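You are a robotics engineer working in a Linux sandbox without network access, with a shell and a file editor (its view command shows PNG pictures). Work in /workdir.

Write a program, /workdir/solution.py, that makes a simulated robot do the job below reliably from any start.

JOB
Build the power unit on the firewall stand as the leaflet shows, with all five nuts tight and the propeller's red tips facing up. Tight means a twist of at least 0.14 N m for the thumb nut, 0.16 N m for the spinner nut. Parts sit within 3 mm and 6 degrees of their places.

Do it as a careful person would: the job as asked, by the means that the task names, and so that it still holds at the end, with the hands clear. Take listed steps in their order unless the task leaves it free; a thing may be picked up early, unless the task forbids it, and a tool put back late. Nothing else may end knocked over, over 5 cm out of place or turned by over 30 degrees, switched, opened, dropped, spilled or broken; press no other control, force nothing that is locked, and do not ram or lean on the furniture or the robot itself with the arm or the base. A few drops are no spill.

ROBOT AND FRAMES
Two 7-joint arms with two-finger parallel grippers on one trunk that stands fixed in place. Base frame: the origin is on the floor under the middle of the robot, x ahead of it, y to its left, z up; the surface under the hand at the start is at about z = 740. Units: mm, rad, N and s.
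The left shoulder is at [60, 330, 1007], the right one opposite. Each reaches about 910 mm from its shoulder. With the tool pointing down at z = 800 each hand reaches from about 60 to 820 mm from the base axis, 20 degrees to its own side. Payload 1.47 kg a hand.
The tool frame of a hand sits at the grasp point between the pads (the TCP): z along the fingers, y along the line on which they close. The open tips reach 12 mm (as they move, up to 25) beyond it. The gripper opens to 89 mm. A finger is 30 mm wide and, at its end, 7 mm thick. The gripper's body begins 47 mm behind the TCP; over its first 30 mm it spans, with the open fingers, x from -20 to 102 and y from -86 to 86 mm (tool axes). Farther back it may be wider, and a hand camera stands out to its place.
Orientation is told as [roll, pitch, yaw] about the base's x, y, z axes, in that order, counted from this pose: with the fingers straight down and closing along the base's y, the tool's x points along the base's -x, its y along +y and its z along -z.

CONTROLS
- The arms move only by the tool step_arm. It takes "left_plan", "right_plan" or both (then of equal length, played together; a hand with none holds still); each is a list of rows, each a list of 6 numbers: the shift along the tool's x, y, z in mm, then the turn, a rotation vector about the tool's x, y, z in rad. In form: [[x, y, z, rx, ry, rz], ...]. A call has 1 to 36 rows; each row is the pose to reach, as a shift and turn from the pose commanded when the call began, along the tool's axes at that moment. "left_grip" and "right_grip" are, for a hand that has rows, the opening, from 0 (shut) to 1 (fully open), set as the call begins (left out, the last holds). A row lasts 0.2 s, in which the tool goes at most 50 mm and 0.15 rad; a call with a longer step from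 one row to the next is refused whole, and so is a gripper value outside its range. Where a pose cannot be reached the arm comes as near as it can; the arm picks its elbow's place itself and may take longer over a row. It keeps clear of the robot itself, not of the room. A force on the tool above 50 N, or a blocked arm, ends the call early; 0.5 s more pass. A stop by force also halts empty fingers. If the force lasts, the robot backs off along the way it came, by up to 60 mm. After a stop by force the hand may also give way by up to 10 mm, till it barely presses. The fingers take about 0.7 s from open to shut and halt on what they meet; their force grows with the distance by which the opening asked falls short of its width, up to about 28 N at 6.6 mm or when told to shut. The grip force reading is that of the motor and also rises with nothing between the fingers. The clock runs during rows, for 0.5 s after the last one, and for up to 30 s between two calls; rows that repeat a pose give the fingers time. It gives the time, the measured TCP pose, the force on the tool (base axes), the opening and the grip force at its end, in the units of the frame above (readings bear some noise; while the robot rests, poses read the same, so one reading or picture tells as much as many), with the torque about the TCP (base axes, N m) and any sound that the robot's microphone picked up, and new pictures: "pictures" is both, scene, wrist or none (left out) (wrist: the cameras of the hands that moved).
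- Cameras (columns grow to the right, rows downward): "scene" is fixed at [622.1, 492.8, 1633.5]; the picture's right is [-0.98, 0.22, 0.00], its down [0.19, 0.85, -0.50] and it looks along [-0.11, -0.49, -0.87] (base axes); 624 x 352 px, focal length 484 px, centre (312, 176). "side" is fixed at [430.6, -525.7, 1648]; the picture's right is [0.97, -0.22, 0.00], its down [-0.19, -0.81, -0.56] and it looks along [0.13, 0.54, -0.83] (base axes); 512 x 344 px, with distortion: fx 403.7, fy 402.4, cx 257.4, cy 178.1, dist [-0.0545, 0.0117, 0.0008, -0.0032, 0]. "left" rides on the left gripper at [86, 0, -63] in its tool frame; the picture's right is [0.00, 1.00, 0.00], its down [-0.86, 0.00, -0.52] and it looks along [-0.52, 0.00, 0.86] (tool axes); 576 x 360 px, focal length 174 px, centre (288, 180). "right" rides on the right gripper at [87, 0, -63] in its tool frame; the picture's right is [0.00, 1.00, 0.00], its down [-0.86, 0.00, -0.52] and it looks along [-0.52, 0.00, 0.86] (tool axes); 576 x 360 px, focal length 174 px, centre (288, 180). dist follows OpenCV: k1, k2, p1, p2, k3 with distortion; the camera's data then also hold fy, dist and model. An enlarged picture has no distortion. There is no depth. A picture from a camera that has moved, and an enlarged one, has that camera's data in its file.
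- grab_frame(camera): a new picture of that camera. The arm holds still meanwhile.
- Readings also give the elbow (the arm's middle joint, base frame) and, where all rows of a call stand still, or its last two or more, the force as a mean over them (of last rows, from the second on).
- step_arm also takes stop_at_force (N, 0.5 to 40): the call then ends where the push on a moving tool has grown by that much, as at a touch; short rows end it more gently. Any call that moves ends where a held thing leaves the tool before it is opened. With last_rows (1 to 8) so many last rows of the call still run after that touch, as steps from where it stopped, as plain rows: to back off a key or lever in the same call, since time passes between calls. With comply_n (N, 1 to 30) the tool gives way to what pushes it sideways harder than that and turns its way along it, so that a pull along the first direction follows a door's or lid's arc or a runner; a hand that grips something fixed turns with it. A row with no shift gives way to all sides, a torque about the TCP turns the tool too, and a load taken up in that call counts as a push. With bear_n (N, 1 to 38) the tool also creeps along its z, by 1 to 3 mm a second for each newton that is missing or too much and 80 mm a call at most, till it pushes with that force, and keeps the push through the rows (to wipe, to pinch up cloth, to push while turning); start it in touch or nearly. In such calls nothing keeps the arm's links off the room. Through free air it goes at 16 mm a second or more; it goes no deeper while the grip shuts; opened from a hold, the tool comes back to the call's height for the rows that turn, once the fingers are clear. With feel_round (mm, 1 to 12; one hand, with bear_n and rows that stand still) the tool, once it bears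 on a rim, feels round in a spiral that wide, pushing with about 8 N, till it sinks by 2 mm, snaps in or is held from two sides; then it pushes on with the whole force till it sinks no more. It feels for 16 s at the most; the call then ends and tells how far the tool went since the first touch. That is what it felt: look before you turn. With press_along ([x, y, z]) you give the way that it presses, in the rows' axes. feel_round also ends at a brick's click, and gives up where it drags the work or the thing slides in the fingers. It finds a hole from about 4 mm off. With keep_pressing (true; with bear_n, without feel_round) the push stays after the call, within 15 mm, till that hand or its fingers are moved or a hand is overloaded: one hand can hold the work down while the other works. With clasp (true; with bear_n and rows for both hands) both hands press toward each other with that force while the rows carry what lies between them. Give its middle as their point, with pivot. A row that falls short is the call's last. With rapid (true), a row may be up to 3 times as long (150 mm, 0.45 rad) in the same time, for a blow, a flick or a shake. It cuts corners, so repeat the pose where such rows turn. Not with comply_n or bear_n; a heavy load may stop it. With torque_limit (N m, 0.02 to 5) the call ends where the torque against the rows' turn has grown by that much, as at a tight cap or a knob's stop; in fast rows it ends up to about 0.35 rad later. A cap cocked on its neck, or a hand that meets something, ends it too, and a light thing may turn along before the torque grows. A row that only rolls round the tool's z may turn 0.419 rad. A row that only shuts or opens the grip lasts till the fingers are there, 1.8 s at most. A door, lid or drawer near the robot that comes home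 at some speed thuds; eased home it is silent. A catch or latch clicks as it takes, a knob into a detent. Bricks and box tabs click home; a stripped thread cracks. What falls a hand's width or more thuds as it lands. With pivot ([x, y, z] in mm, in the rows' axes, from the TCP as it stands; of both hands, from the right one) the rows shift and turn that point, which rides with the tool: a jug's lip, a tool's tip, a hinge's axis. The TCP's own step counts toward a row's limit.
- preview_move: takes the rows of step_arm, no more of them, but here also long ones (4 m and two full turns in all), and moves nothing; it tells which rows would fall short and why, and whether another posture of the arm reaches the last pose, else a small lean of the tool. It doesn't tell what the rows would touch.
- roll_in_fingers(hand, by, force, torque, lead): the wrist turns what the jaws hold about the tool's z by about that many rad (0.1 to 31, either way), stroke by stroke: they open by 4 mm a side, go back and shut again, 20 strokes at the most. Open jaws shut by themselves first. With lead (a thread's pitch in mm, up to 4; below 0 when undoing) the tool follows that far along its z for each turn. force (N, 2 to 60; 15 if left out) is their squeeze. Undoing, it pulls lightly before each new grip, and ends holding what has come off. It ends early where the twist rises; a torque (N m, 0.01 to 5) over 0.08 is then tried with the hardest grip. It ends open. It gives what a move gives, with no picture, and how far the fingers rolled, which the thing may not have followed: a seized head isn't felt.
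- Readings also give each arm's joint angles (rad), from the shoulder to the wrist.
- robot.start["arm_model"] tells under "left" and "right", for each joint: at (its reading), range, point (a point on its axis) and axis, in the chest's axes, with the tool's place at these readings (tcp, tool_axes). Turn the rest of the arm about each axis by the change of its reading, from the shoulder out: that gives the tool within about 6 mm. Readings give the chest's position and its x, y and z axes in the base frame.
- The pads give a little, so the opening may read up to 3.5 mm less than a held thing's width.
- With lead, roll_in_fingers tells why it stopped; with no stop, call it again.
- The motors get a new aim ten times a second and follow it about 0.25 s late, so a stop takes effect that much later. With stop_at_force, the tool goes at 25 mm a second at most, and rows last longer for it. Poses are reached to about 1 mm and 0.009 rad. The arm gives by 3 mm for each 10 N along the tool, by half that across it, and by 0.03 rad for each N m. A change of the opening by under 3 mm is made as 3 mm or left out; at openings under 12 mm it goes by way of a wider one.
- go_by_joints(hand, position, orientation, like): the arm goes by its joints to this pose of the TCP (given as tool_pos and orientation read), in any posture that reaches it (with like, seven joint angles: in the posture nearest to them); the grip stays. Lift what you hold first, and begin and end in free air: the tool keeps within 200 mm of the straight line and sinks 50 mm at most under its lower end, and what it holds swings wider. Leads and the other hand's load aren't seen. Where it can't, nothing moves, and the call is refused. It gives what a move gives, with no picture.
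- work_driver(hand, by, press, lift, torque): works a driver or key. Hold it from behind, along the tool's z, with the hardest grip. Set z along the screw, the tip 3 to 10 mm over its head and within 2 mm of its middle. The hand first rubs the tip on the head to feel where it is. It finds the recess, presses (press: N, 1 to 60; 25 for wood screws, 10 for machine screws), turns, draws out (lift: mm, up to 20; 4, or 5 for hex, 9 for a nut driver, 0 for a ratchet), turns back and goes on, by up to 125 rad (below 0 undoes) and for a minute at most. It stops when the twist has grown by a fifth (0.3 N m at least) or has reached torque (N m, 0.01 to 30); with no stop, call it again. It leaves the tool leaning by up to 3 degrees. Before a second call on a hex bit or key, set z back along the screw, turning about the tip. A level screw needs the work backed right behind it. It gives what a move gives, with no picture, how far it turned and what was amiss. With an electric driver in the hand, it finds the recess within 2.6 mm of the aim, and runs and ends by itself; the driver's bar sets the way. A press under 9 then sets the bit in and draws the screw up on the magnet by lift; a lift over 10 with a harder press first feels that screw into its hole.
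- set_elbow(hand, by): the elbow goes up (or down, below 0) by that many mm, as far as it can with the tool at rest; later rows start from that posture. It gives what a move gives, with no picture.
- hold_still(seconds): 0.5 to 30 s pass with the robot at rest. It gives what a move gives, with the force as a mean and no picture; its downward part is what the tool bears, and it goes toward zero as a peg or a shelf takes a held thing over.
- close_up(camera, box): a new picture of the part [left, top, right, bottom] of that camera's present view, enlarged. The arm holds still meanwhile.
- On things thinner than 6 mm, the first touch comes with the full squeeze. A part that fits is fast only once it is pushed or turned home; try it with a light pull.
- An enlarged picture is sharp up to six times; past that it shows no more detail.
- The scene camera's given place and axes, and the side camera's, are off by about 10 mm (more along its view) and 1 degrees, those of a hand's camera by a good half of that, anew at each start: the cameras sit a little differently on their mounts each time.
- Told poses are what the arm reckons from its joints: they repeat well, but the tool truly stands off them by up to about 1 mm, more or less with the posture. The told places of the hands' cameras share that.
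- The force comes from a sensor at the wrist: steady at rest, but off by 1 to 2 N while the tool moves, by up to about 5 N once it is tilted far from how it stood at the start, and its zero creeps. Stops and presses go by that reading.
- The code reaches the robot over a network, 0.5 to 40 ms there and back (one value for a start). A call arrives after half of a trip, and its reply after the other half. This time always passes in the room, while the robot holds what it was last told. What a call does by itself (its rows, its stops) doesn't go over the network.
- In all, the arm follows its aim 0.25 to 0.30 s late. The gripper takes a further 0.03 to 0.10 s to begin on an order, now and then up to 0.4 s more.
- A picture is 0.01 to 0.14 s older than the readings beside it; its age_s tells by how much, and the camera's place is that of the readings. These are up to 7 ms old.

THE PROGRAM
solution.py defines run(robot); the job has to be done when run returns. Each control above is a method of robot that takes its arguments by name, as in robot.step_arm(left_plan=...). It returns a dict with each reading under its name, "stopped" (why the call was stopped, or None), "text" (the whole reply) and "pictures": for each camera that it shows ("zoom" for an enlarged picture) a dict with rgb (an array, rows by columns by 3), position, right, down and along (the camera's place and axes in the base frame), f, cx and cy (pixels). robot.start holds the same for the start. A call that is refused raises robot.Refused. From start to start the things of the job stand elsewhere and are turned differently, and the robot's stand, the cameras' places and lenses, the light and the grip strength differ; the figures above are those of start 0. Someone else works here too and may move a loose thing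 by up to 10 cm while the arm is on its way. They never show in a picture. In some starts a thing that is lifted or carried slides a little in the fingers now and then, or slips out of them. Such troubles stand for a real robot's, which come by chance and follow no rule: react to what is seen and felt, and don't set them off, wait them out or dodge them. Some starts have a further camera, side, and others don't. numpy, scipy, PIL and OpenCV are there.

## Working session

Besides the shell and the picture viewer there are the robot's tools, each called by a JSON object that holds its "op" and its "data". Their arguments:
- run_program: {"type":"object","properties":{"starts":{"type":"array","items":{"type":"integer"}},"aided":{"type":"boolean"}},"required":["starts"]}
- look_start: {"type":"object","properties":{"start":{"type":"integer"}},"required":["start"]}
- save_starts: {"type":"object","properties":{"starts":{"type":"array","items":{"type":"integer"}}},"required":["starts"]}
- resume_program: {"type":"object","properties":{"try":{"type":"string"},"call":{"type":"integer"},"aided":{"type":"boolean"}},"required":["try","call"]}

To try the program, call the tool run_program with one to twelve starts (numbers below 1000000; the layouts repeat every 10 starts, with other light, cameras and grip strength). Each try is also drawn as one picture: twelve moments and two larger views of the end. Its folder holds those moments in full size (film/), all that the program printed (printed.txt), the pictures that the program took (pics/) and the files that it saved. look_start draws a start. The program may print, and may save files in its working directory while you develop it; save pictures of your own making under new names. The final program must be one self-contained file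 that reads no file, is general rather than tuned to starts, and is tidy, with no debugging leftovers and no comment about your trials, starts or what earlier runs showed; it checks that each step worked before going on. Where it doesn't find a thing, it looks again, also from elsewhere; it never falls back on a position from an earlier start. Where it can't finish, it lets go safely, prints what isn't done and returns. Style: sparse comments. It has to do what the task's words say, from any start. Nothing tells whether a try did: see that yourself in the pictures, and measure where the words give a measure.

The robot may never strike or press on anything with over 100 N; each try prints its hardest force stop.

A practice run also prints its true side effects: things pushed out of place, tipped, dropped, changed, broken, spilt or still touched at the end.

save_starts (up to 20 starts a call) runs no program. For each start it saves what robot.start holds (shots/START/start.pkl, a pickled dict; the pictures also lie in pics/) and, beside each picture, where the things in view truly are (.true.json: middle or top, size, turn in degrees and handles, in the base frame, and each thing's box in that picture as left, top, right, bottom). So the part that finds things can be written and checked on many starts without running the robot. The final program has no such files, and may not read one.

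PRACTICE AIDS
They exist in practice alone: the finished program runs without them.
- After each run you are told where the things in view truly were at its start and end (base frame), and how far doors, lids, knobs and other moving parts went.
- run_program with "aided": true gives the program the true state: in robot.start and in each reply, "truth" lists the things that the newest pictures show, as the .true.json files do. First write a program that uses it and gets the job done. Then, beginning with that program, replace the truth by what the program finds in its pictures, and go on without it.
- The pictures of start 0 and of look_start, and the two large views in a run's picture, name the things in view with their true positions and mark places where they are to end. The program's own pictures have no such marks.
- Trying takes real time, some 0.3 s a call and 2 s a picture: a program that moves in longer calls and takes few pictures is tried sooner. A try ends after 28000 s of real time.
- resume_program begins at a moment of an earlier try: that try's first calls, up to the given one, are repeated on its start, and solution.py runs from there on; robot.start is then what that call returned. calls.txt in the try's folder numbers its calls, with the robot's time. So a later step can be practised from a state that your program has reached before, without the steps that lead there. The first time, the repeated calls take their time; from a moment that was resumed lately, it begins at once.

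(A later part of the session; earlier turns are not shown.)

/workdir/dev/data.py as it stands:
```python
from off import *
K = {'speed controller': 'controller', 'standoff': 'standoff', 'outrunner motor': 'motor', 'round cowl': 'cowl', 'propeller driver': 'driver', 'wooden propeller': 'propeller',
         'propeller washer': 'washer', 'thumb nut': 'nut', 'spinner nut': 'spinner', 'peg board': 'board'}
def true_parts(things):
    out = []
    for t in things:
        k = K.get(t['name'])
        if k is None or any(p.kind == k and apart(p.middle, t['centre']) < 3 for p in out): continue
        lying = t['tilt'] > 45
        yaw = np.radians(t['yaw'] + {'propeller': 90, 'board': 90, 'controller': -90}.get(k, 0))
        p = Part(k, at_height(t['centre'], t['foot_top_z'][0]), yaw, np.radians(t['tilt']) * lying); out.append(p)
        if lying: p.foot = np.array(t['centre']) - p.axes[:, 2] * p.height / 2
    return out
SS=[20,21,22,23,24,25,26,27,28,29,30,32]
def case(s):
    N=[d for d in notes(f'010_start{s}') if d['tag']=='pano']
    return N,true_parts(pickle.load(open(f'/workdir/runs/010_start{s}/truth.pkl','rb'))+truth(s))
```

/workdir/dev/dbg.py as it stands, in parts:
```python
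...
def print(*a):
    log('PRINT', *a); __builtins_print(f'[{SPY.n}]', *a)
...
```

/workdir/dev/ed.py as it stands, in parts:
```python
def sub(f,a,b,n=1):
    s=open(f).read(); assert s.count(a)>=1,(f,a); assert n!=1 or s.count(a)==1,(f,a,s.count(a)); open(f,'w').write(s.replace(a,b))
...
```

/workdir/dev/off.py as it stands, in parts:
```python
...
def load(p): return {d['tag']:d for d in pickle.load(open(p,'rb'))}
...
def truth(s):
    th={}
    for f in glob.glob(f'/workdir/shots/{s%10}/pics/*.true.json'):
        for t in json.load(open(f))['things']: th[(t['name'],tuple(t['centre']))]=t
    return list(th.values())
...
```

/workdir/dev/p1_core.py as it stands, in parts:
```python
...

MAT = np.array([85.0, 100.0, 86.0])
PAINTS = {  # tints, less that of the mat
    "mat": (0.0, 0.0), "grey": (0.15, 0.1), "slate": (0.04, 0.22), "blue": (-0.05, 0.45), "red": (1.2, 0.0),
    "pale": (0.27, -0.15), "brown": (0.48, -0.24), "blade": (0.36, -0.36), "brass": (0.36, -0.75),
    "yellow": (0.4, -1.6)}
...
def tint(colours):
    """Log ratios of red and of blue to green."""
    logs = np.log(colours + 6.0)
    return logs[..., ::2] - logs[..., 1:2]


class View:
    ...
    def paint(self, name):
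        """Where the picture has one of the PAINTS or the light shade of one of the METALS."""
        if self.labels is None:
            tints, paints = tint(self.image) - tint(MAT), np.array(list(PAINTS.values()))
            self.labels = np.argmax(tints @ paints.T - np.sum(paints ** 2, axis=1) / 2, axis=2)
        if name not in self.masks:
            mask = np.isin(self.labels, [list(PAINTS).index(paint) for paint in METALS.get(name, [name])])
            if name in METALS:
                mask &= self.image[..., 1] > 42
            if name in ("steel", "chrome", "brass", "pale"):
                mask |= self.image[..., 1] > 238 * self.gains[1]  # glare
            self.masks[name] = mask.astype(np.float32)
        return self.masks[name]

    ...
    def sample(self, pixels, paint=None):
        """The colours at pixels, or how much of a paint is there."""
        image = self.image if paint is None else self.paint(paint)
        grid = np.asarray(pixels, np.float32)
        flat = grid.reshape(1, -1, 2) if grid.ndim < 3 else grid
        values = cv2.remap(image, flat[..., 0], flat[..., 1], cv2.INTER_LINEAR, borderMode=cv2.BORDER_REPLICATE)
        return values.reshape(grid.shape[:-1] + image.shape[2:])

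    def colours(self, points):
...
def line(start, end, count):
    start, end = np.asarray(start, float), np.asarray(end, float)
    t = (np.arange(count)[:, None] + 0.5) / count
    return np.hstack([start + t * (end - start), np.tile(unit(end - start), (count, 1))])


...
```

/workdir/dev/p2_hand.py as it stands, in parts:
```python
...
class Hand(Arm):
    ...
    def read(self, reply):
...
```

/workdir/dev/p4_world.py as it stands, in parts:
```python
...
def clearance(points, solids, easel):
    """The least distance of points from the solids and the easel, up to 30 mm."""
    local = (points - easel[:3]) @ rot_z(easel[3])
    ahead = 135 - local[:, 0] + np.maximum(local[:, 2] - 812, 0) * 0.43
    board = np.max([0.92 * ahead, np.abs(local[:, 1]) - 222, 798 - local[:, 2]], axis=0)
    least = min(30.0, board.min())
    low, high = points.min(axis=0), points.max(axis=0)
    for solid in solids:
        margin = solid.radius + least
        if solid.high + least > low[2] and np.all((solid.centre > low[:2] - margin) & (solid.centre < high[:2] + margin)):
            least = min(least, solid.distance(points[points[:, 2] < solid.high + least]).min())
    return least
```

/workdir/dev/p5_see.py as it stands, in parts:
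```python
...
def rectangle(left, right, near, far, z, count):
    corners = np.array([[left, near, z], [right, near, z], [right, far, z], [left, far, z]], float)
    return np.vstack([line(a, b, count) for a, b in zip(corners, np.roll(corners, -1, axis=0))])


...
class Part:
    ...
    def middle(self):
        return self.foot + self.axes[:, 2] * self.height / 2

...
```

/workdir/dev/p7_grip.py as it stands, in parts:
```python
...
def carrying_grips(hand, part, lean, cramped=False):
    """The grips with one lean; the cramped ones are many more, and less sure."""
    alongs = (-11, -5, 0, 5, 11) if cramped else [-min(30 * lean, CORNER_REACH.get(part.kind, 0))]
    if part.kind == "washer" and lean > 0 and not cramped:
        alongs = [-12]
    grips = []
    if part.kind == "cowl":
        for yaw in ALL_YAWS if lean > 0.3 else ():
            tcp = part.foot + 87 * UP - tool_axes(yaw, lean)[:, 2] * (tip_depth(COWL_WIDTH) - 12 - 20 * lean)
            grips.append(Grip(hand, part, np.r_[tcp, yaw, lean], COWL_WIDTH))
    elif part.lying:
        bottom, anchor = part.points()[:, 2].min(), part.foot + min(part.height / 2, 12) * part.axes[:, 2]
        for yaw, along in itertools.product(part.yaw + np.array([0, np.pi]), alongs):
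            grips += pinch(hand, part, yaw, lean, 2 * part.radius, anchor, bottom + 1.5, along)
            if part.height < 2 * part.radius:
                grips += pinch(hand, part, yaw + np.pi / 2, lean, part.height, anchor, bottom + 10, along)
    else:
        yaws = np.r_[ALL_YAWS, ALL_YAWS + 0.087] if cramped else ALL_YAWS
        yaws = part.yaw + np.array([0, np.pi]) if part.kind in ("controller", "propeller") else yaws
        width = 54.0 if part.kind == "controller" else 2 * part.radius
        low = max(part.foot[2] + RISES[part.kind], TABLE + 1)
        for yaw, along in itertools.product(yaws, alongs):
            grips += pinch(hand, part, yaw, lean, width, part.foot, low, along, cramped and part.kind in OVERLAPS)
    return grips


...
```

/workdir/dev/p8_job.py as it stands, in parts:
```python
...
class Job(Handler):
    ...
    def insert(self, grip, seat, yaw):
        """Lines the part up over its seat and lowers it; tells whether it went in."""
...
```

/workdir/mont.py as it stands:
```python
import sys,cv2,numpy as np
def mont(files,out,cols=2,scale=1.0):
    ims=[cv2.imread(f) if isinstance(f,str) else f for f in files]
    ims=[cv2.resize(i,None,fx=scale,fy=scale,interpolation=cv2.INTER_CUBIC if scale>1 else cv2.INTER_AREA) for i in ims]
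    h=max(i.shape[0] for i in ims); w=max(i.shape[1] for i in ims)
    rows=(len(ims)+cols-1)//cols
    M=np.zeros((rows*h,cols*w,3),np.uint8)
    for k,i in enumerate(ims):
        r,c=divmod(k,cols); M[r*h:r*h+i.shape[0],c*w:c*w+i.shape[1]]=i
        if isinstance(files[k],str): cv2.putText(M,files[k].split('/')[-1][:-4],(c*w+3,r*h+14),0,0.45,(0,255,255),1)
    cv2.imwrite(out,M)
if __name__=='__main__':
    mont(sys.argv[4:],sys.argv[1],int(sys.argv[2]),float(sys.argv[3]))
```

```bash
cd /workdir/dev; cat p8_job.py; cat build.py; cat x4.py
```

```text
# ---------------------------------------------------------------- the job

class Seat:
    """Where a part belongs: on a stud or else in the middle, at height z; entry is the top of what it slips over."""

    def __init__(self, kind, z, entry, stud=None, tight=None):
        self.kind, self.z, self.entry, self.stud, self.tight = kind, z, entry, stud, tight

    def __str__(self):
        name = {"nut": "thumb nut", "spinner": "spinner nut"}.get(self.kind, self.kind)
        return name if self.stud is None else f"{name} on stud {self.stud + 1}"


STUD_ORDER = (0, 3, 1, 2)
SEATS = ([Seat("controller", WALL_Z, WALL_Z + 5)] + [Seat("standoff", WALL_Z, STUD_Z, i) for i in STUD_ORDER]
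         + [Seat("motor", MOTOR_Z, STUD_Z)] + [Seat("nut", NUT_Z, STUD_Z, i, 0.14) for i in STUD_ORDER]
         + [Seat("cowl", LIP_Z, SHAFT_Z), Seat("driver", DRIVER_Z, SHAFT_Z), Seat("propeller", PROP_Z, SHAFT_Z),
            Seat("washer", WASHER_Z, SHAFT_Z), Seat("spinner", SPINNER_Z, SHAFT_Z, tight=0.16)])
ATTEMPTS = 6
STROKE_STEP = 0.07
STROKE_GRIPS = (  # lean, and the place along the fingertips that keeps their lower corner next to the nut's axis
    (0.0, 0), (0.0, 7), (0.0, -7), (0.1, -7), (0.2, -8), (0.28, -9), (0.35, -10), (0.5, -11.5), (0.6, -12), (0.7, -12.5))
NUT_PLAY = 7.0


class Job(Handler):
    done = 0

    def seated(self, seat):
        point = self.on_stand(0, 0, seat.z) if seat.stud is None else self.stud(seat.stud, seat.z)
        return Part(seat.kind, point, self.stand[3] + np.pi)

    def wanted(self):
        """The kinds of the parts that may still be loose."""
        return [seat.kind for i, seat in enumerate(SEATS) if i >= (len(self.built) if seat.tight else self.done)]

    def persist(self, what, action, *arguments):
        """Tries an action again after a mishap, each time with a fresh look round."""
        for attempt in range(ATTEMPTS):
            try:
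                if attempt:
                    self.let_go()
                    self.survey(self.wanted(), thorough=attempt > 1)
                return action(*arguments)
            except (Failed, self.robot.Refused) as trouble:
                print(f"{what}: {trouble}")
        raise Failed(f"{what} did not work out")

    # ------------------------------------------------------------ fetching

    def plan_fitting(self, part, seat):
        """The best grip that takes an upright part to its seat, with the hand's yaw there, or None."""
        goal, solids, way_out = self.seated(seat), self.solids(part), self.way_out(part)
        best, plan = -np.inf, None
        for hand, lean in itertools.product(self.hands, LEANS):
            eases = {}
            for grip in carrying_grips(hand, part, lean):
                yaws = ALL_YAWS
                if part.kind in SYMMETRY:
                    yaws = goal.yaw - grip.turn(lean) + np.arange(0, 6.28, SYMMETRY[part.kind])
                keys = [round(wrap(yaw) / 0.05) for yaw in yaws]
                for key, yaw in zip(keys, yaws):
                    if key not in eases:
                        eases[key] = self.ease(hand, grip.pose(goal.foot, yaw, lean), (seat.entry + 13 - seat.z) * UP,
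                                               grip.loose, solids)
                places = [(eases[key], yaw) for key, yaw in zip(keys, yaws) if eases[key] is not None]
                if places and max(places)[0] + 14 - 3 * lean > best:
                    score = self.ease_of_taking(grip, solids, way_out)
                    if score is not None and score + max(places)[0] > best:
                        best, plan = score + max(places)[0], (grip, max(places)[1])
        return plan

    def plan_clearing(self, part):
        """A grip and a pose that take a neighbour away from a part."""
        others = sorted((other for other in self.parts if other is not part and other.kind != "propeller"),
                        key=lambda other: apart(other.middle, part.middle) - other.radius)
        plans = (self.plan_relay(other) for other in others if apart(other.middle, part.middle) < other.radius + 110)
        return next(filter(None, plans), None)

    def detour(self, part, seat):
        """A grip and a pose that bring a part nearer to being fitted: stood up, set elsewhere or given room."""
        if part.lying:
            plan = self.plan_righting(part) or self.plan_relay(part, self.plan_righting)
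        else:
            plan = self.plan_relay(part, lambda moved: self.plan_fitting(moved, seat))
        return plan or self.plan_clearing(part)

    def fetch(self, seat):
        """Picks up a part for a seat; gives the grip and the hand's yaw at the seat."""
        for _ in range(5):
            parts = sorted((part for part in self.parts if part.kind == seat.kind),
                           key=lambda part: apart(part.foot, self.seated(seat).foot))
            if not parts:
                raise Failed("it was not found")
            plan = next(filter(None, (self.plan_fitting(part, seat) for part in parts if not part.lying)), None)
            if plan:
                self.take(plan[0])
                return plan
            plan = next(filter(None, (self.detour(part, seat) for part in parts)), None)
            if not plan:
                break
            self.carry(*plan)
        raise Failed("no hand can get to it")

    def is_shut_in(self, part):
        """Whether the growing unit will be in the way of every ordinary grip on a loose part."""
        last = max(i for i, seat in enumerate(SEATS) if seat.kind == part.kind)
        solids = self.solids(part) + [solid for seat in SEATS[:last] for solid in self.seated(seat).solids()]
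        grips = (grip for lean in LEANS for hand in self.hands for grip in carrying_grips(hand, part, lean))
        way_out = self.way_out(part)
        return all(self.ease_of_taking(grip, solids, way_out) is None for grip in grips)

    def make_room(self):
        for _ in range(6):
            parts = (part for part in self.parts if apart(part.middle, self.stand) < 220 and self.is_shut_in(part))
            plan = next(filter(None, (self.plan_relay(part) or self.plan_clearing(part) for part in parts)), None)
            if not plan:
                return
            say("make room", plan[0].part.kind, plan[0].part.foot)  #DBG
            self.carry(*plan)

    # ------------------------------------------------------------ fitting

    def inspect(self, grip):
        """Measures how the part sits in the fingers."""
        hand, part = grip.hand, grip.part
        grip.follow(hand.pose)
        part.locate_held(hand.look(part.middle, part.frame), hand.pose[3])
        if part.kind == "propeller":
            part.follow_blades(hand.look())
        before = grip.foot  #DBG
        grip.record(hand.pose)
        say("held", part.kind, grip.foot - before, np.degrees(part.tilt), part.share, true_error(part))  #DBG

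    def insert(self, grip, seat, yaw):
        """Lines the part up over its seat and lowers it; tells whether it went in."""
        hand, goal = grip.hand, self.seated(seat)
        self.inspect(grip)
        lean = grip.upright_lean()
        if seat.kind in SYMMETRY:
            yaw += wrap(goal.yaw - grip.turn(lean) - yaw, SYMMETRY[seat.kind])
        pose = grip.pose(at_height(goal.foot, seat.entry + 4), yaw, lean)
        hand.move(pose)
        if apart(hand.tcp, pose) > 0.35:
            hand.move(pose)
        inside = min(seat.entry - 3, WALL_Z - 3 if seat.kind == "cowl" else np.inf)
        for _ in range(3):
            hand.shift((seat.z - 0.5 - grip.foot_height()) * UP, pace=2, stop_at_force=4 if seat.tight else 7)
            self.check(grip)
            say("  down", hand.tcp[:2] - pose[:2], hand.force, grip.foot_height() - seat.z, bool(hand.stopped))  #DBG
            if grip.foot_height() < (inside if seat.tight else seat.z + 2):
                return True
            hand.play([hand.pose] * 3, bear_n=8, feel_round=3, press_along=(hand.axes.T @ -UP).tolist())
            self.check(grip)
            say("  feel", hand.tcp[:2] - pose[:2], hand.force, grip.foot_height() - seat.z, (hand.stopped or "")[30:110])  #DBG
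            if grip.foot_height() > inside:
                break
        return grip.foot_height() < inside

    def find_askew(self, hand, seat):
        """None if the part shows on its seat, from where the hand is or from higher up; else the part as it sits."""
        askew = []
        for height in (None, 170, 230):
            goal, part = self.seated(seat), self.seated(seat)
            if height:
                self.travel(hand, self.vantage(hand, goal.middle, height, (height - 200) / 50), FULL_OPEN)
            score = self.sight(hand, part, 4)
            say("sits", seat.kind, part.foot - goal.foot, np.degrees(wrap(part.yaw - goal.yaw)), score, true_error(goal))  #DBG
            if score > 0.4 and apart(part.foot, goal.foot) < 2.5 and abs(wrap(part.yaw - goal.yaw)) < 0.08:
                return None
            askew += [part] * int(score > 0.5)
        if len(askew) < 2:
            raise Failed("it does not show on its seat")
        return askew[-1]

    def put_on(self, seat):
        """Takes a part to its seat and lets go of it there; gives the hand."""
        grip, yaw = self.fetch(seat)
        above = at_height(self.seated(seat).foot, seat.entry + 13)
        self.travel(grip.hand, grip.pose(above, yaw, grip.upright_lean()), load=grip.load())
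        for _ in range(3):
            self.check(grip)
            if self.insert(grip, seat, yaw):
                self.release(grip)
                self.built.append(self.seated(seat))
                return grip.hand
            grip.hand.shift((above[2] - grip.foot_height()) * UP, pace=10)
        raise Failed("it would not go on")

    def fit(self, seat):
        for _ in range(3):
            hand = self.put_on(seat)
            askew = None if seat.tight else self.find_askew(hand, seat)
            if askew is None:
                return
            self.built.pop()
            self.parts.append(askew)
        raise Failed("it stays askew")

    # ------------------------------------------------------------ screwing

    def plan_stroke(self):
        """The hand with the best room for a clockwise sweep round the last nut, and its poses, taken from the nut.

        A sweep should span an eighth of a turn, the step at which the knurl settles between the fingers.
        """
        nut, best, plan = self.built[-1], 0.0, None
        solids, shape = self.solids(nut), hand_shape(2 * nut.radius + NUT_PLAY)
        low = nut.foot[2] + (1.6 if nut.kind == "nut" else 4)
        for hand, (lean, along) in itertools.product(self.hands, STROKE_GRIPS):
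            poses = [pinch(hand, nut, yaw, lean, 2 * nut.radius, nut.foot, low, along)[0].start
                     for yaw in hand.outward(nut.foot) + np.arange(2.8, -2.8, -STROKE_STEP)]
            rooms, joints = [], None
            for pose in poses:
                joints = hand.solve(lifted(pose, 3 * UP), joints)
                slack, clear = (0, 0) if joints is None else self.room(hand, joints, shape, solids)
                rooms.append(min(slack / 2, clear, 4.4) + 0.001 * min(slack, 2 * clear + 40))
            for first in range(len(poses) - 9):
                trust = (1 - 0.3 * lean - 0.005 * abs(along)) * 0.7 ** self.repeats(hand, poses[first])
                for count in range(9, min(32, len(poses) - first + 1), 2):
                    room = min(rooms[first:first + count])
                    merit = trust * count / (count + 9) * max(room - 1, 0) ** 0.5 * (1 if count > 12 else 0.5)
                    if merit > best:
                        best, plan = merit, (hand, [lifted(pose, -nut.foot) for pose in poses[first:first + count]])
                        self.why = lean, along, count, room  #DBG
        if plan is None:
            raise Failed("there is no room to turn it")
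        return plan

    def unclasp(self, hand):
        """Opens the fingers round the last nut; gives the shift of the hand that would ease the nut's pull on them."""
        force = hand.force
        hand.grip(2 * self.built[-1].radius + NUT_PLAY)
        return 0.08 * hand.axes[:, 1] * ((force - hand.force) @ hand.axes[:, 1])

    def stroke(self, hand, poses, limit, slow=False):
        """Shuts the fingers on the nut, turns till the twist is at limit, opens them and turns back.

        Gives the angle turned, whether the limit was met, and the shift that would centre the hand better.
        """
        hand.play(poses[::1 if slow else 2] + poses[-1:], 0.0, loaded=True, torque_limit=limit)
        stopped, spread = hand.stopped or "", hand.opening - 2 * self.built[-1].radius
        angle = wrap(poses[0][3] - hand.pose[3])
        shift = self.unclasp(hand)
        log("  st", angle, limit, shift / 0.08, spread, hand.tcp - poses[min(max(round(angle / STROKE_STEP), 0), len(poses) - 1)][:3], hand.joints[2], stopped[:70])  #DBG
        if stopped and "torque" not in stopped:
            raise Failed("the hand was held up")
        if not -4.5 < spread < (10 if stopped else 2.5):
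            raise Failed("the fingers came off it")
        hand.play(poses[max(round(angle / STROKE_STEP) - 1, 0)::-2] + poses[:1] * 2, loaded=True)
        return angle, bool(stopped) and spread < 2.5, shift

    def tighten(self, hand, sweep, axis, twist):
        """Turns a nut till it keeps resisting with more than twist, then as far as the fingers can."""
        centre, turns, resisted = axis, 0.0, []
        while sum(resisted[-5:]) < 3:
            if turns > 13:
                raise Failed("it does not get tight")
            slow = any(resisted) or turns > 8
            poses = [lifted(pose, axis) for pose in sweep[:15 if slow else None]]
            angle, met, shift = self.stroke(hand, poses, twist + (0.05 if turns < 9 else 0.01), slow)
            turns += angle / (2 * np.pi)
            resisted.append(met)
            axis = centre + np.clip(axis + shift * (not met) - centre, -2, 2)
        note_tight(self, hand, turns, axis)  #DBG
        with contextlib.suppress(Failed):
            for first in (0, 2):
                self.stroke(hand, [lifted(pose, axis) for pose in sweep[first:first + 15]], 0.5)
        return axis  #DBG

    def screw(self, seat):
        hand, sweep = self.plan_stroke()
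        self.use(hand)
        nut = self.built[-1]
        start = lifted(sweep[0], nut.foot)
        self.remember(hand, start)
        say("stroke", hand.name, start, self.why)  #DBG
        self.travel(hand, lifted(start, 25 * UP), 2 * nut.radius + NUT_PLAY)
        try:
            hand.move(start, pace=4, stop_at_force=6)
            if hand.tcp[2] > start[2] + 2:
                raise Failed("the fingers met something")
            hand.move(start)
            hand.grip(0.0)
            found = hand.opening > 2 * nut.radius - 4.5
            axis = nut.foot + self.unclasp(hand)
            if not found:
                self.built.pop()
                raise Failed("it is not on its thread")
            axis = (  #DBG
            self.tighten(hand, sweep, axis, seat.tight)
            ); probe(self, hand, sweep, axis, seat)  #DBG
        finally:
            hand.shift(25 * UP)

    # ------------------------------------------------------------ all steps

    def mount(self, seat):
        """Fits a part, unless an earlier attempt has left it on its seat, and tightens it."""
        if not seat.tight and sum(part.kind == seat.kind for part in self.parts) == self.wanted().count(seat.kind):
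            del self.built[self.done:]
        if len(self.built) == self.done:
            self.fit(seat)
        if seat.tight:
            self.screw(seat)
        self.done += 1

    def build(self):
        self.find_stand()
        for hand in self.hands[::-1]:
            self.learn_camera(hand)
        self.survey(self.wanted())
        self.persist("making room", self.make_room)
        for seat in SEATS:
            self.persist(seat, self.mount, seat)

    def withdraw(self):
        with contextlib.suppress(Failed, self.robot.Refused):
            self.let_go()
        for hand in self.hands:
            try:
                self.park(hand)
            except (Failed, self.robot.Refused) as trouble:
                print(f"The {hand.name} hand is not parked, as {trouble}.")


def run(robot):
    job = Job(robot)
    try:
        job.build()
        print("The power unit is built and all five nuts are tight.")
    except (Failed, robot.Refused) as trouble:
        print(f"Stopped, as {trouble}. Not done: {', '.join(str(seat) for seat in SEATS[job.done:])}.")
    if job.stand is not None:
        job.withdraw()
import sys,glob,re
src=''.join(open(f).read() for f in sorted(glob.glob('/workdir/dev/p[0-9]_*.py')))
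if sys.argv[1]=='final':
    src='\n'.join(l for l in src.split('\n') if '#DBG' not in l)
else:
    src+='\n\n_run = run\n'+open('/workdir/dev/dbg.py').read()+'\n\n'+open(sys.argv[1]).read()
    src+='''

def run(robot):
    robot = Spy(robot)
    try: main(robot)
    except Exception: print(_tb.format_exc())
    flush()
'''
compile(src,'solution','exec')
open('/workdir/solution.py','w').write(src); print(len(src.split('\n')),'lines')
def main(robot):
    global ATTEMPTS
    ATTEMPTS = 4
    _run(robot)
```

```bash
cd /workdir/dev; mkdir -p bak018; cp p[0-9]_*.py bak018/; cat ed.py; cat t_int.py; cat t_dead.py; cat t_stroke.py; cat t_rand.py
```

```text
def sub(f,a,b,n=1):
    s=open(f).read(); assert s.count(a)>=1,(f,a); assert n!=1 or s.count(a)==1,(f,a,s.count(a)); open(f,'w').write(s.replace(a,b))
def between(f,a,b,new):
    s=open(f).read(); i=s.index(a); j=s.index(b,i) if b else len(s); open(f,'w').write(s[:i]+new+s[j:])
from off import *
import time
def surveys(run):
    out=[]
    for d in notes(run):
        if d['tag']=='pano':
            if not out or d['n']-out[-1][-1]['n']>12 or len(out[-1])==14 or d['wanted']!=out[-1][-1]['wanted']: out.append([])
            out[-1].append(d)
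    return out
def looker(S):
    L=Looker.__new__(Looker); L.stand=S[-1]['stand']; L.built=[Part(k,f,y) for k,f,y in S[-1]['built']]
    for d in S:
        d['v'].remount(d['mount']); d['v'].eye=d['v'].eye+L.stand[:3]-d['stand'][:3]
    return L
def show(L): return ' '.join(f'{p.kind[:4]}{"L" * int(p.lying)}{p.score * 100:.0f}({p.middle[0]:.0f},{p.middle[1]:.0f},{p.foot[2]:.0f})' for p in L.holders + L.parts)
if __name__=='__main__':
  for run in sys.argv[2:]:
    run=os.path.basename(run)
    for S in surveys(run)[:int(sys.argv[1])]:
        S=S[:int(os.environ.get("NV",6))]; L=looker(S); t=time.time(); L.interpret([d['v'] for d in S],S[0]['wanted'])
        print(run,S[-1]['n'],len(L.parts),'of',len(S[0]['wanted']),show(L),round(time.time()-t),flush=True)
exec(open("off.py").read()); exec(open("fake.py").read())
import time
job=Job(Fake(0)); job.stand=np.r_[690,-50,0,0.]
kind=sys.argv[1]
for y in range(-100,101,20):
    row=''
    for x in (98,106,114,122,130):
        part=Part(kind,job.on_stand(x,y,TABLE)); job.parts=[part]
        solids=job.solids(part); wo=job.way_out(part); n=0
        for hand in job.hands:
            for lean in np.arange(-0.55,1.2,0.1):
                for g in carrying_grips(hand,part,lean,True):
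                    if job.ease_of_taking(g,solids,wo) is not None: n+=1
                    if n>8: break
                if n>8: break
        row+=f' {n:2d}'
    print(kind,f'{y:5d}',row,flush=True)
exec(open("off.py").read()); exec(open("fake.py").read())
import time
job=Job(Fake(0))
for st in ((690,0),(690,-50),(740,0),(690,-150))[int(sys.argv[1])::2]:
    job.stand=np.r_[st,0,0.]
    for idx in (6,7,8,9,14):
        seat=SEATS[idx]; job.built=[job.seated(s) for s in SEATS[:idx+1]]; t=time.time()
        hand,poses=job.plan_stroke()
        nut=job.built[-1]; q=None; E=[]; S=[]
        for p in poses:
            q=hand.solve(lifted(p,nut.foot),q); s,c=job.room(hand,q,hand_shape(2*nut.radius+8),[]); E.append(c); S.append(s)
        print(st,seat,hand.name,np.array(job.why),'yaw',np.degrees(poses[0][3]).round(),'easel %.1f slack %.0f'%(min(E),min(S)),round(time.time()-t,1),flush=True)
exec(open("off.py").read()); exec(open("fake.py").read())
import time
exec(open('dbg.py').read()); QUIET=0
Part.fit=lambda *a,**k:1.0; Part.locate=lambda *a,**k:1.0; Part.seek=lambda *a,**k:1.0; Part.likeness=lambda *a,**k:np.ones(1)
def note(*a,**k): pass
def true_error(p): return ''
def true_pose(p): return ''
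def true_near(p): return p
def say(*a):
    if a[0] in('seen',): __builtins_print(' ',a[1],a[2],a[3][:3].round(),np.degrees(a[3][3:]).round(),end=';')
    elif a[0] in ('set down','make room','stroke') or a[0].startswith('travel'): __builtins_print(' <',*a,'>',end='')
log=say
def lc(self,hand): hand.stand=self.stand=np.r_[ST,0,0.]
Looker.learn_camera=lc; Looker.find_stand=lambda s:None
_st=Job.stroke; _sc=Job.screw; UNDO=False
def st(self,hand,poses,limit,slow=False):
    a,m,p=_st(self,hand,poses,limit,slow); return a,True,p
def sc(self,seat):
    self.robot.r.width=2*self.built[-1].radius; _sc(self,seat); self.robot.r.width=0
Job.screw=sc; Job.stroke=st; Part.locate_held=lambda s,*a:setattr(s,'share',1); Part.follow_blades=lambda *a:None
_s=Looker.survey; Hand.panorama=lambda s:s.lens
def layout(seed):
    g=np.random.default_rng(seed); U=g.uniform
    S=np.r_[[(690,0),(690,-50),(690,-50),(740,0),(690,-150),(690,-100),(740,-50),(690,50)][g.integers(8)],TABLE]
    at=lambda x,y,z=0:S+[x,y,z]
    H=[Part('board',at(-165,0),0)]; a=U(-.09,.09); H.append(Part('rest',at(U(-145,-54),U(-301,-270)),a))
    P=[Part('washer',at(-189,-96,16)),Part('propeller',H[1].foot+22*UP,a),Part('motor',at(U(-22,58),U(-180,-160)),U(0,6.28)),Part('cowl',at(U(-34,36),U(182,267)),0)]
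    job=Job(Fake(0)); job.stand=np.r_[S[:2],0,0.]; job.parts=P; job.holders=H
    for k in ['controller','spinner','driver']+['standoff']*4+['nut']*4:
        while 1:
            x,y={'controller':(U(-290,-120),U(-30,260)),'spinner':(U(-270,-45),U(-215,-95))}.get(k,(U(-330,128),U(-335,310)))
            lying=k=='spinner' or k=='nut' and U()<.1
            p=Part(k,at(x,y),U(0,6.28),LYING_TILT[k]*lying if lying else 0); p.foot[2]+=TABLE-p.points()[:,2].min()
            if p.foot[0]<355 or np.hypot(*p.foot[:2])>825 or k!='driver' and not -215<y: continue
            low=[s for s in job.solids()[1:] if s.low<760]
            if min(s.distance(p.points()).min() for s in low)>(8 if abs(x)<130 and abs(y)<130 else 16) and min(s.distance(p.points()).min() for s in job.solids()[1:])>3: break
        P.append(p)
    return S[:2],P,H
def interp(self,views,wanted):
    if not self.parts: self.parts,self.holders=LP,LH
Looker.interpret=interp
def report_survey(*a): pass
SPIN=np.radians([-15,-12,12,125,45,-65,-5,-160,-50,-55])
STANDS={0:(690,0),2:(740,0),6:(740,0),9:(690,-150)}
Grip.holds=lambda s:True; pass
ATTEMPTS=1
for N in range(int(sys.argv[1]),int(sys.argv[2])):
    ST,LP,LH=layout(N); __builtins_print('\nLAYOUT',N,ST,' '.join(f"{p.kind[:4]}{'L'*int(p.lying)}({p.middle[0]-ST[0]:.0f},{p.middle[1]-ST[1]:.0f})" for p in LP))
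    r=Spy(Fake(0)); t0=time.time()
    run(r)
    __builtins_print('time',round(time.time()-t0),flush=True)
```

```bash
cd /workdir/dev; cat fake.py; cat t_fake.py; cat dbg.py; cat off.py
```

```text
# a kinematic stand-in for the robot, to shake out errors in the planning code

class Fake:
    class Refused(Exception): pass
    def __init__(s,n):
        s.start=pickle.load(open(f'/workdir/shots/{n}/start.pkl','rb')); s.st=dict(s.start); s.start['truth']=truth(n)
        s.arms={h:Arm(s.start,h) for h in('left','right')}
    def set(s,h,q):
        t,R,_,_=s.arms[h].frames(q); s.st=dict(s.st); s.st[h+'_tool_pos']=t; s.st[h+'_orientation']=Rotation.from_matrix(R@STRAIGHT_DOWN).as_euler('xyz'); s.st[h+'_joint angles']=q
    def go_by_joints(s,hand,position,orientation,like): s.set(hand,np.array(like)); return s.st
    def step_arm(s,**k):
        for h in s.arms:
            if h+'_plan' in k:
                q=np.array(s.st[h+'_joint angles']); t,R,_,_=s.arms[h].frames(q); assert len(k[h+'_plan'])<=36
                P=np.array([[0]*6]+k[h+'_plan']); assert max(np.linalg.norm(rotvec(rot(a[3:]).T@rot(b[3:]))) for a,b in zip(P,P[1:]))<.15 and np.linalg.norm(np.diff(P[:,:3],axis=0),axis=1).max()<50
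                for r in k[h+'_plan']:
                    A=R@rot(r[3:]); q2=s.arms[h].solve(np.r_[t+R@r[:3],bearing(A[:,1])-np.pi/2,np.arctan2(A[2,0],-A[2,2])],q)
                    if q2 is None: print('SHORT')
                    else: q=q2
                s.set(h,q)
                if h+'_grip' in k: s.st[h+'_opening']=max(89*k[h+'_grip'],getattr(s,'width',0))
        return s.st
    def close_up(s,camera,box): return dict(pictures=dict(zoom=s.start['pictures'][camera]))
    def grab_frame(s,camera): return s.start
    def hold_still(s,seconds): return s.st
exec(open("off.py").read()); exec(open("fake.py").read())
import time
exec(open('dbg.py').read()); QUIET=0
Part.fit=lambda *a,**k:1.0; Part.locate=lambda *a,**k:1.0; Part.seek=lambda *a,**k:1.0; Part.likeness=lambda *a,**k:np.ones(1)
def note(*a,**k): pass
def true_error(p): return ''
def true_pose(p): return ''
def true_near(p): return p
def say(*a):
    if a[0] in('seen',): __builtins_print(' ',a[1],a[2],a[3][:3].round(),np.degrees(a[3][3:]).round(),end=';')
    elif a[0] in ('set down','make room','stroke') or a[0].startswith('travel'): __builtins_print(' <',*a,'>',end='')
log=say
def lc(self,hand): hand.stand=self.stand=np.r_[ST,0,0.]
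Looker.learn_camera=lc; Looker.find_stand=lambda s:None
_st=Job.stroke; _sc=Job.screw; UNDO=False
def st(self,hand,poses,limit,slow=False):
    a,m,p=_st(self,hand,poses,limit,slow); return a,True,p
def sc(self,seat):
    self.robot.r.width=2*self.built[-1].radius; _sc(self,seat); self.robot.r.width=0
Job.screw=sc; Job.stroke=st; Part.locate_held=lambda s,*a:setattr(s,'share',1); Part.follow_blades=lambda *a:None
_s=Looker.survey; Hand.panorama=lambda s:s.lens
def interp(self,views,wanted):
    if self.parts: return
    from data import true_parts as tp
    P=true_parts(pickle.load(open(f'/workdir/runs/010_start{20+N%10}/truth.pkl','rb'))+truth(N))
    self.parts=[p for p in P if p.kind!='board']; pr=[p for p in P if p.kind=='propeller'][0]
    self.holders=[p for p in P if p.kind=='board']+[Part('rest',at_height(pr.foot,TABLE),pr.yaw)]
    for p in self.parts:
        if p.lying:
            yaw={'spinner':SPIN[N%10],'nut':p.yaw+np.pi/2}[p.kind]; m=p.middle; p.axes=rot_z(yaw)@rot_y(p.tilt); p.foot=m-p.axes[:,2]*p.height/2; p.foot[2]+=TABLE-p.points()[:,2].min()
    for p in self.parts+self.holders: p.foot=p.foot+np.r_[np.subtract(ST,STANDS.get(N%10,(690,-50))),0]
Looker.interpret=interp
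def report_survey(*a): pass
SPIN=np.radians([-15,-12,12,125,45,-65,-5,-160,-50,-55])
STANDS={0:(690,0),2:(740,0),6:(740,0),9:(690,-150)}
Grip.holds=lambda s:True; pass
ATTEMPTS=1
for A in sys.argv[1:]:
    N,*ST=map(int,A.split(',')); ST=ST or STANDS.get(N%10,(690,-50)); __builtins_print('\nLAYOUT',N,ST)
    r=Spy(Fake(N)); t0=time.time()
    run(r)
    __builtins_print('time',round(time.time()-t0))
import pickle as _pk, time as _tm, traceback as _tb
np.set_printoptions(precision=2, suppress=True, linewidth=170)
NOTES = []
_T0 = _tm.time()
PARTNAMES = ('speed controller', 'standoff', 'outrunner motor', 'round cowl', 'propeller driver', 'wooden propeller', 'propeller washer', 'thumb nut', 'spinner nut')
class Spy:
    def __init__(s, robot):
        s.r = robot; s.start = robot.start; s.Refused = robot.Refused; s.n = 0; s.t = robot.start.get('time_s', 0); s.truth = None; s.calls = []; s.seen = {}
        global SPY; SPY = s
    def __getattr__(s, name):
        def call(**k):
            r = getattr(s.r, name)(**k); s.n += 1; s.t = r.get('time_s', s.t)
            if r.get('truth'):
                s.truth = r['truth']
                for t in things():
                    if t['name'] not in PARTNAMES:
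                        old = s.seen.setdefault(t['name'], [])
                        if not any(np.abs(np.subtract(t['centre'], c)).max() < 2.5 for c in old):
                            if old and min(apart(t['centre'], c) for c in old) < 40: say('MOVED', t['name'], t['centre'], old)
                            old.append(t['centre'])
            if 'sound' in r.get('text', ''): say('SOUND', [l for l in r['text'].split('\n') if 'sound' in l])
            s.calls.append((name, {a: (b if not a.endswith('plan') else (len(b), np.round(b[-1], 3))) for a, b in k.items()}, {a: b for a, b in r.items() if a not in ('pictures', 'truth')}))
            return r
        return call
def note(tag, view, **k):
    NOTES.append(dict(tag=tag, n=SPY.n, png=cv2.imencode('.png', view.rgb)[1], f=view.f, gains=view.gains, cx=view.centre[0] + .5, cy=view.centre[1] + .5, position=view.told_eye,
                      right=view.told_axes[:, 0], down=view.told_axes[:, 1], along=view.told_axes[:, 2],
                      mount=np.r_[view.told_axes.T @ (view.eye - view.told_eye), rotvec(view.told_axes.T @ view.axes)], **k))
LOG = []
def log(*a):
    LOG.append(f'[{SPY.n} {SPY.t:.0f}s] ' + ' '.join(str(round(float(x), 2) if isinstance(x, (float, np.floating)) else x) for x in a))
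    if QUIET == 0: __builtins_print(LOG[-1])
say = log
QUIET = 1
__builtins_print = print
def print(*a):
    log('PRINT', *a); __builtins_print(f'[{SPY.n}]', *a)
def flush():
    say('real', _tm.time() - _T0)
    _pk.dump(NOTES, open('notes.pkl', 'wb')); _pk.dump(SPY.calls, open('calls.pkl', 'wb')); open('log.txt', 'w').write('\n'.join(LOG) + '\n')
def things():
    T = SPY.truth or []
    return T['things'] if isinstance(T, dict) else T
def true_near(part):
    T = [q for q in true_parts(things()) if q.kind == part.kind]
    return min(T, key=lambda q: np.linalg.norm(q.middle - part.middle)) if T else None
def true_error(part):
    q = true_near(part)
    return '' if q is None else f'ERR {np.round(part.middle - q.middle, 1)} t{q.true_tilt}' + (f' y{np.degrees(wrap(part.yaw - q.yaw, SYMMETRY[part.kind])):.0f}' if part.kind in SYMMETRY else '')
def true_pose(part):
    q = true_near(part)
    return '' if q is None else f'{q.middle} y{np.degrees(q.yaw):.0f}'
def report_survey(job, wanted):
    say('survey', len(job.parts), 'of', len(wanted), ' '.join(f'{p.kind[:4]}{"L" * int(p.lying)}{p.score * 100:.0f}({p.middle[0]:.0f},{p.middle[1]:.0f},{p.foot[2]:.0f})' for p in job.holders + job.parts))
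def true_parts(things):
    K = {'speed controller': 'controller', 'standoff': 'standoff', 'outrunner motor': 'motor', 'round cowl': 'cowl', 'propeller driver': 'driver', 'wooden propeller': 'propeller',
         'propeller washer': 'washer', 'thumb nut': 'nut', 'spinner nut': 'spinner', 'peg board': 'board'}
    out = []
    for t in things:
        k = K.get(t['name'])
        if k is None or any(p.kind == k and apart(p.middle, t['centre']) < 3 for p in out): continue
        lying = t['tilt'] > 45
        yaw = np.radians(t['yaw'] + {'propeller': 90, 'board': 90, 'controller': -90}.get(k, 0))
        p = Part(k, at_height(t['centre'], t['foot_top_z'][0]), yaw, np.radians(t['tilt']) * lying); out.append(p); p.true_tilt = t['tilt']
        if lying or t['tilt'] > 1: p.foot = np.array(t['centre']) - p.axes[:, 2] * p.height / 2
    return out
UNDO = False
def note_tight(job, hand, turns, axis):
    nut = job.built[-1]
    hand.look(nut.middle, 50); say("tight after", turns, axis - nut.foot, true_pose(nut))
def probe(job, hand, sweep, axis, seat):
    nut = job.built[-1]
    note("nut", hand.look(nut.middle, 50)); say("snug", true_pose(nut), true_pose(Part('propeller', nut.foot)) if nut.kind == 'spinner' else '')
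    if not UNDO: return
    P = [lifted(p, axis) for p in sweep[:15]]
    hand.play(P[2::2] + P[-1:], loaded=True); hand.play(P[-1:] * 2, loaded=True); zero = hand.reading("ft_torque")[2]
    hand.grip(0.0); T = []
    fine = [q for a, b in zip(P[::-1], P[-2::-1]) for q in ((a + b) / 2, b)]
    for q in fine:
        hand.play([q] * 2, loaded=True); T.append(zero - hand.reading("ft_torque")[2])
    job.unclasp(hand); hand.look(nut.middle, 50); say("undo", np.array(T), true_pose(nut))
    job.tighten(hand, sweep, axis, seat.tight)
    hand.look(nut.middle, 50); say("again", true_pose(nut), true_pose(Part('propeller', nut.foot)) if nut.kind == 'spinner' else '')
import sys,pickle,glob,json,os; sys.path[:0]=['/workdir','/workdir/dev']
from mont import mont
for f in sorted(glob.glob("/workdir/dev/p[0-9]_*.py")): exec(compile(open(f).read(),f,'exec'))
np.set_printoptions(precision=2,suppress=True,linewidth=170)
def load(p): return {d['tag']:d for d in pickle.load(open(p,'rb'))}
def draw(v,P,k=1,col=(0,0,255),im=None,r=12):
    if im is None: im=cv2.resize(v.rgb[...,::-1],None,fx=k,fy=k,interpolation=2)
    for u in v.project(np.asarray(P)[...,:3].reshape(-1,3)):
        if np.all(abs(u)<2000): cv2.circle(im,tuple(np.round(((u+.5)*k-.5)*16).astype(int)),r,col,-1,cv2.LINE_AA,4)
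    return im
def truth(s):
    th={}
    for f in glob.glob(f'/workdir/shots/{s%10}/pics/*.true.json'):
        for t in json.load(open(f))['things']: th[(t['name'],tuple(t['centre']))]=t
    return list(th.values())
def note(*a,**k): pass
def say(*a): print(*a)
def notes(run):
    N=pickle.load(open(f'/workdir/runs/{run}/notes.pkl','rb'))
    G={}
    for h in('left','right'):
        j=json.load(open(f'/workdir/runs/{run}/pics/000_{h}.json')); j['rgb']=cv2.imread(f'/workdir/runs/{run}/pics/000_{h}.png')[...,::-1]; G[h]=View(j,np.zeros(6)).gains
    M={d['hand']:d.get('mat') for d in N if 'hand' in d}
    for d in N:
        d['rgb']=cv2.imdecode(d['png'],1)
        if 'gains' not in d: d['gains']=G[min(M,key=lambda h:np.abs(M[h]-d['mat']).max())]
        d['v']=View(d,d['mount'],d['gains'])
    return N
def lab(im,t):
    im=np.ascontiguousarray(im); cv2.putText(im,t,(3,14),0,.5,(0,255,255)); return im
```

```bash
cd /workdir/dev; (OMP_NUM_THREADS=1 python3 t_stroke.py 0 > /tmp/st0_old.txt & OMP_NUM_THREADS=1 python3 t_stroke.py 1 > /tmp/st1_old.txt; wait); cat /tmp/st0_old.txt /tmp/st1_old.txt; OMP_NUM_THREADS=1 python3 t_int.py 1 ../runs/017_start7[1-3]
```

```text
(690, 0) thumb nut on stud 1 left [  0.7  -12.5   15.     4.41] yaw 141.0 easel 30.0 slack 12 0.7
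(690, 0) thumb nut on stud 4 right [  0.7 -12.5  17.    4.2] yaw -81.0 easel 30.0 slack 9 0.7
(690, 0) thumb nut on stud 2 left [ 0.    0.   29.    4.45] yaw 190.0 easel 30.0 slack 60 2.0
(690, 0) thumb nut on stud 3 right [ 0.    0.   29.    4.45] yaw -78.0 easel 30.0 slack 60 2.1
(690, 0) spinner nut left [ 0.2  -8.   31.    4.41] yaw 213.0 easel 30.0 slack 12 0.7
(740, 0) thumb nut on stud 1 left [  0.7  -12.5   13.     4.27] yaw 146.0 easel 30.0 slack 9 0.4
(740, 0) thumb nut on stud 4 right [  0.7  -12.5   13.     3.87] yaw -98.0 easel 30.0 slack 8 0.4
(740, 0) thumb nut on stud 2 left [ 0.    0.   29.    4.41] yaw 192.0 easel 30.0 slack 16 1.3
(740, 0) thumb nut on stud 3 right [ 0.    0.   29.    4.41] yaw -80.0 easel 30.0 slack 16 1.3
(740, 0) spinner nut left [  0.5  -11.5   29.     4.41] yaw 210.0 easel 30.0 slack 10 0.5
(690, -50) thumb nut on stud 1 right [ 0.28 -9.   17.    4.41] yaw -106.0 easel 30.0 slack 13 0.8
(690, -50) thumb nut on stud 4 right [ 0.1  -7.   15.    4.41] yaw -169.0 easel 29.0 slack 11 1.1
(690, -50) thumb nut on stud 2 right [ 0.    0.   29.    4.44] yaw -167.0 easel 30.0 slack 44 2.1
(690, -50) thumb nut on stud 3 right [ 0.    0.   29.    4.45] yaw -78.0 easel 30.0 slack 80 1.6
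(690, -50) spinner nut right [ 0.    0.   31.    4.37] yaw 4.0 easel 30.0 slack 10 1.0
(690, -150) thumb nut on stud 1 right [ 0.1  -7.   27.    4.41] yaw -85.0 easel 28.9 slack 12 1.0
(690, -150) thumb nut on stud 4 right [ 0.    0.   29.    4.43] yaw -168.0 easel 21.8 slack 28 1.1
(690, -150) thumb nut on stud 2 right [ 0.    0.   29.    4.45] yaw -167.0 easel 30.0 slack 86 1.5
(690, -150) thumb nut on stud 3 right [ 0.    0.   29.    4.45] yaw -79.0 easel 30.0 slack 110 1.4
(690, -150) spinner nut right [ 0.    0.   31.    4.44] yaw -12.0 easel 30.0 slack 42 1.0
017_start71 79 15 of 15 boar89(519,-86,740) rest85(557,-342,740) prop89(557,-341,762) cont87(405,78,740) moto80(747,-228,740) cowl75(708,147,740) nut94(363,-61,740) wash94(498,-183,756) nut94(482,94,740) nut93(592,139,740) stan91(793,-114,740) stan91(411,-63,740) stan90(537,237,740) stan89(592,99,740) nut89(534,-68,748) driv86(588,54,740) spinL71(427,-170,758) 25
017_start72 79 15 of 15 boar89(575,-1,740) rest77(597,-275,740) cont90(543,258,740) prop86(597,-275,762) moto78(799,-177,740) cowl72(735,246,740) wash93(552,-97,756) nut93(618,-155,740) nut92(716,118,740) nut92(455,-157,740) stan90(493,130,740) stan88(604,222,740) nutL88(636,65,750) stan88(447,122,740) stan85(560,-178,740) driv85(671,-149,740) spinL77(617,-213,758) 28
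017_start73 79 15 of 15 boar90(525,-49,740) rest82(631,-338,740) prop82(631,-338,762) cont81(440,121,740) moto76(720,-224,740) cowl68(681,170,740) wash95(501,-146,756) nut94(462,233,740) nut94(587,-76,740) nut93(541,-233,740) stan93(414,-77,740) nut93(585,14,740) stan92(634,-185,740) stan91(795,100,740) stan91(576,-182,740) driv85(807,-121,740) spinL69(450,-226,758) 26
```

```bash
cd /workdir/dev; cat > /tmp/e1.py <<'EOF'
import sys; sys.path.insert(0,'/workdir/dev')
from ed import *
sub('p1_core.py','''            tints, paints = tint(self.image) - tint(MAT), np.array(list(PAINTS.values()))
            self.labels = np.argmax(tints @ paints.T - np.sum(paints ** 2, axis=1) / 2, axis=2)
''','''            tints, paints = tint(self.image) - tint(MAT), np.array(list(PAINTS.values()), np.float32)
            self.labels = np.argmax(tints @ paints.T - np.sum(paints ** 2, axis=1) / 2, axis=2).astype(np.uint8)
''')
sub('p1_core.py','MAT = np.array([85.0, 100.0, 86.0])','MAT = np.array([85, 100, 86], np.float32)')
sub('p1_core.py','self.masks[name] = mask.astype(np.float32)','self.masks[name] = mask * np.uint8(255)')
sub('p1_core.py','''        return values.reshape(grid.shape[:-1] + image.shape[2:])
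''','''        return values.reshape(grid.shape[:-1] + image.shape[2:]) / np.float32(1 if paint is None else 255)
''')
sub('p4_world.py','''np.maximum(local[:, 2] - 812, 0) * 0.43
    board = np.max([0.92 * ahead,''','''np.maximum(local[:, 2] - 812, 0) * 0.6
    board = np.max([0.86 * ahead,''')
sub('p4_world.py','''        margin = solid.radius + least
        if solid.high + least > low[2] and np.all((solid.centre > low[:2] - margin) & (solid.centre < high[:2] + margin)):
''','''        beside = np.maximum(low[:2] - solid.centre, solid.centre - high[:2]).max()
        if solid.high + least > low[2] and beside < solid.radius + least:
''')
sub('p7_grip.py','alongs = (-11, -5, 0, 5, 11) if cramped','alongs = (-13, -9, -4, 0, 4, 9, 13) if cramped')
EOF
python3 /tmp/e1.py; OMP_NUM_THREADS=1 python3 t_int.py 1 ../runs/017_start7[1-3] & (OMP_NUM_THREADS=1 python3 t_dead.py nut); wait
```

```text
nut  -100   9  9  9  9  9
nut   -80   9  9  9  9  2
017_start71 79 15 of 15 boar89(519,-86,740) rest85(557,-342,740) prop89(557,-341,762) cont87(405,78,740) moto80(747,-228,740) cowl75(708,147,740) nut94(363,-61,740) wash94(498,-183,756) nut94(482,94,740) nut93(592,139,740) stan91(793,-114,740) stan91(411,-63,740) stan90(537,237,740) stan89(592,99,740) nut89(534,-68,748) driv86(588,54,740) spinL71(427,-170,758) 22
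017_start72 79 15 of 15 boar89(575,-1,740) rest77(597,-275,740) cont90(543,258,740) prop86(597,-275,762) moto78(799,-177,740) cowl72(735,246,740) wash93(552,-97,756) nut93(618,-155,740) nut92(716,118,740) nut92(455,-157,740) stan90(493,130,740) stan88(604,222,740) nutL88(636,65,750) stan88(447,122,740) stan85(560,-178,740) driv85(671,-149,740) spinL77(617,-213,758) 26
nut   -60   5  5  3  1  0
017_start73 79 15 of 15 boar90(525,-49,740) rest82(631,-338,740) prop82(631,-338,762) cont81(440,121,740) moto76(720,-224,740) cowl68(681,170,740) wash95(501,-146,756) nut94(462,233,740) nut94(587,-76,740) nut93(541,-233,740) stan93(414,-77,740) nut93(585,14,740) stan92(634,-185,740) stan91(795,100,740) stan91(576,-182,740) driv85(807,-121,740) spinL69(450,-226,758) 28
nut   -40   1  0  0  0  0
nut   -20   0  0  0  0  0
nut     0   0  0  0  0  0
nut    20   0  0  0  0  0
nut    40   0  0  0  0  0
nut    60   0  0  0  0  0
nut    80   0  9  9  9  3
nut   100   9  9  9  9  9
```

```bash
cd /workdir/dev; cat > t_where.py <<'EOF'
exec(open("off.py").read())
from data import true_parts as tp
STANDS={0:(690,0),2:(740,0),6:(740,0),9:(690,-150)}
im=np.full((900,1500,3),255,np.uint8)
def px(p,o): return (int(o-p[1]),int(950-p[0]))
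for N in range(10):
    S=np.array(STANDS.get(N,(690,-50)))
    P=tp(pickle.load(open(f'/workdir/runs/010_start{20+N%10}/truth.pkl','rb'))+truth(N))
    out=[]
    for p in P:
        if p.kind in('standoff','nut','driver','spinner','controller'):
            r=p.middle[:2]-S
            col={'standoff':(255,0,0),'nut':(0,160,200),'driver':(0,0,0),'spinner':(0,0,255),'controller':(0,150,0)}[p.kind]
            cv2.circle(im,px(r+[690,0],375),5,col,-1); cv2.circle(im,px(p.middle,1125),5,col,-1)
            cv2.putText(im,str(N),px(r+[690,-6],375),0,.35,col); cv2.putText(im,str(N),px(p.middle+[0,-6,0],1125),0,.35,col)
            if r[0]>40: out.append(f'{p.kind}({r[0]:.0f},{r[1]:.0f})')
    print(N,S,out)
cv2.rectangle(im,px((690-85,-85),375),px((690+85,85),375),(0,0,0))
cv2.line(im,px((825,-220),375),px((825,220),375),(0,0,0))
cv2.imwrite('/tmp/where.png',im[50:700])
EOF
python3 t_where.py
```

```text
0 [690   0] ['driver(50,-323)']
1 [690 -50] ['standoff(102,-63)']
2 [740   0] []
3 [690 -50] ['standoff(105,149)', 'driver(117,-72)']
4 [690 -50] ['standoff(66,103)', 'standoff(116,-82)', 'nut(74,-176)']
5 [690 -50] ['standoff(126,-37)']
6 [740   0] []
7 [690 -50] []
8 [690 -50] []
9 [ 690 -150] []
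```

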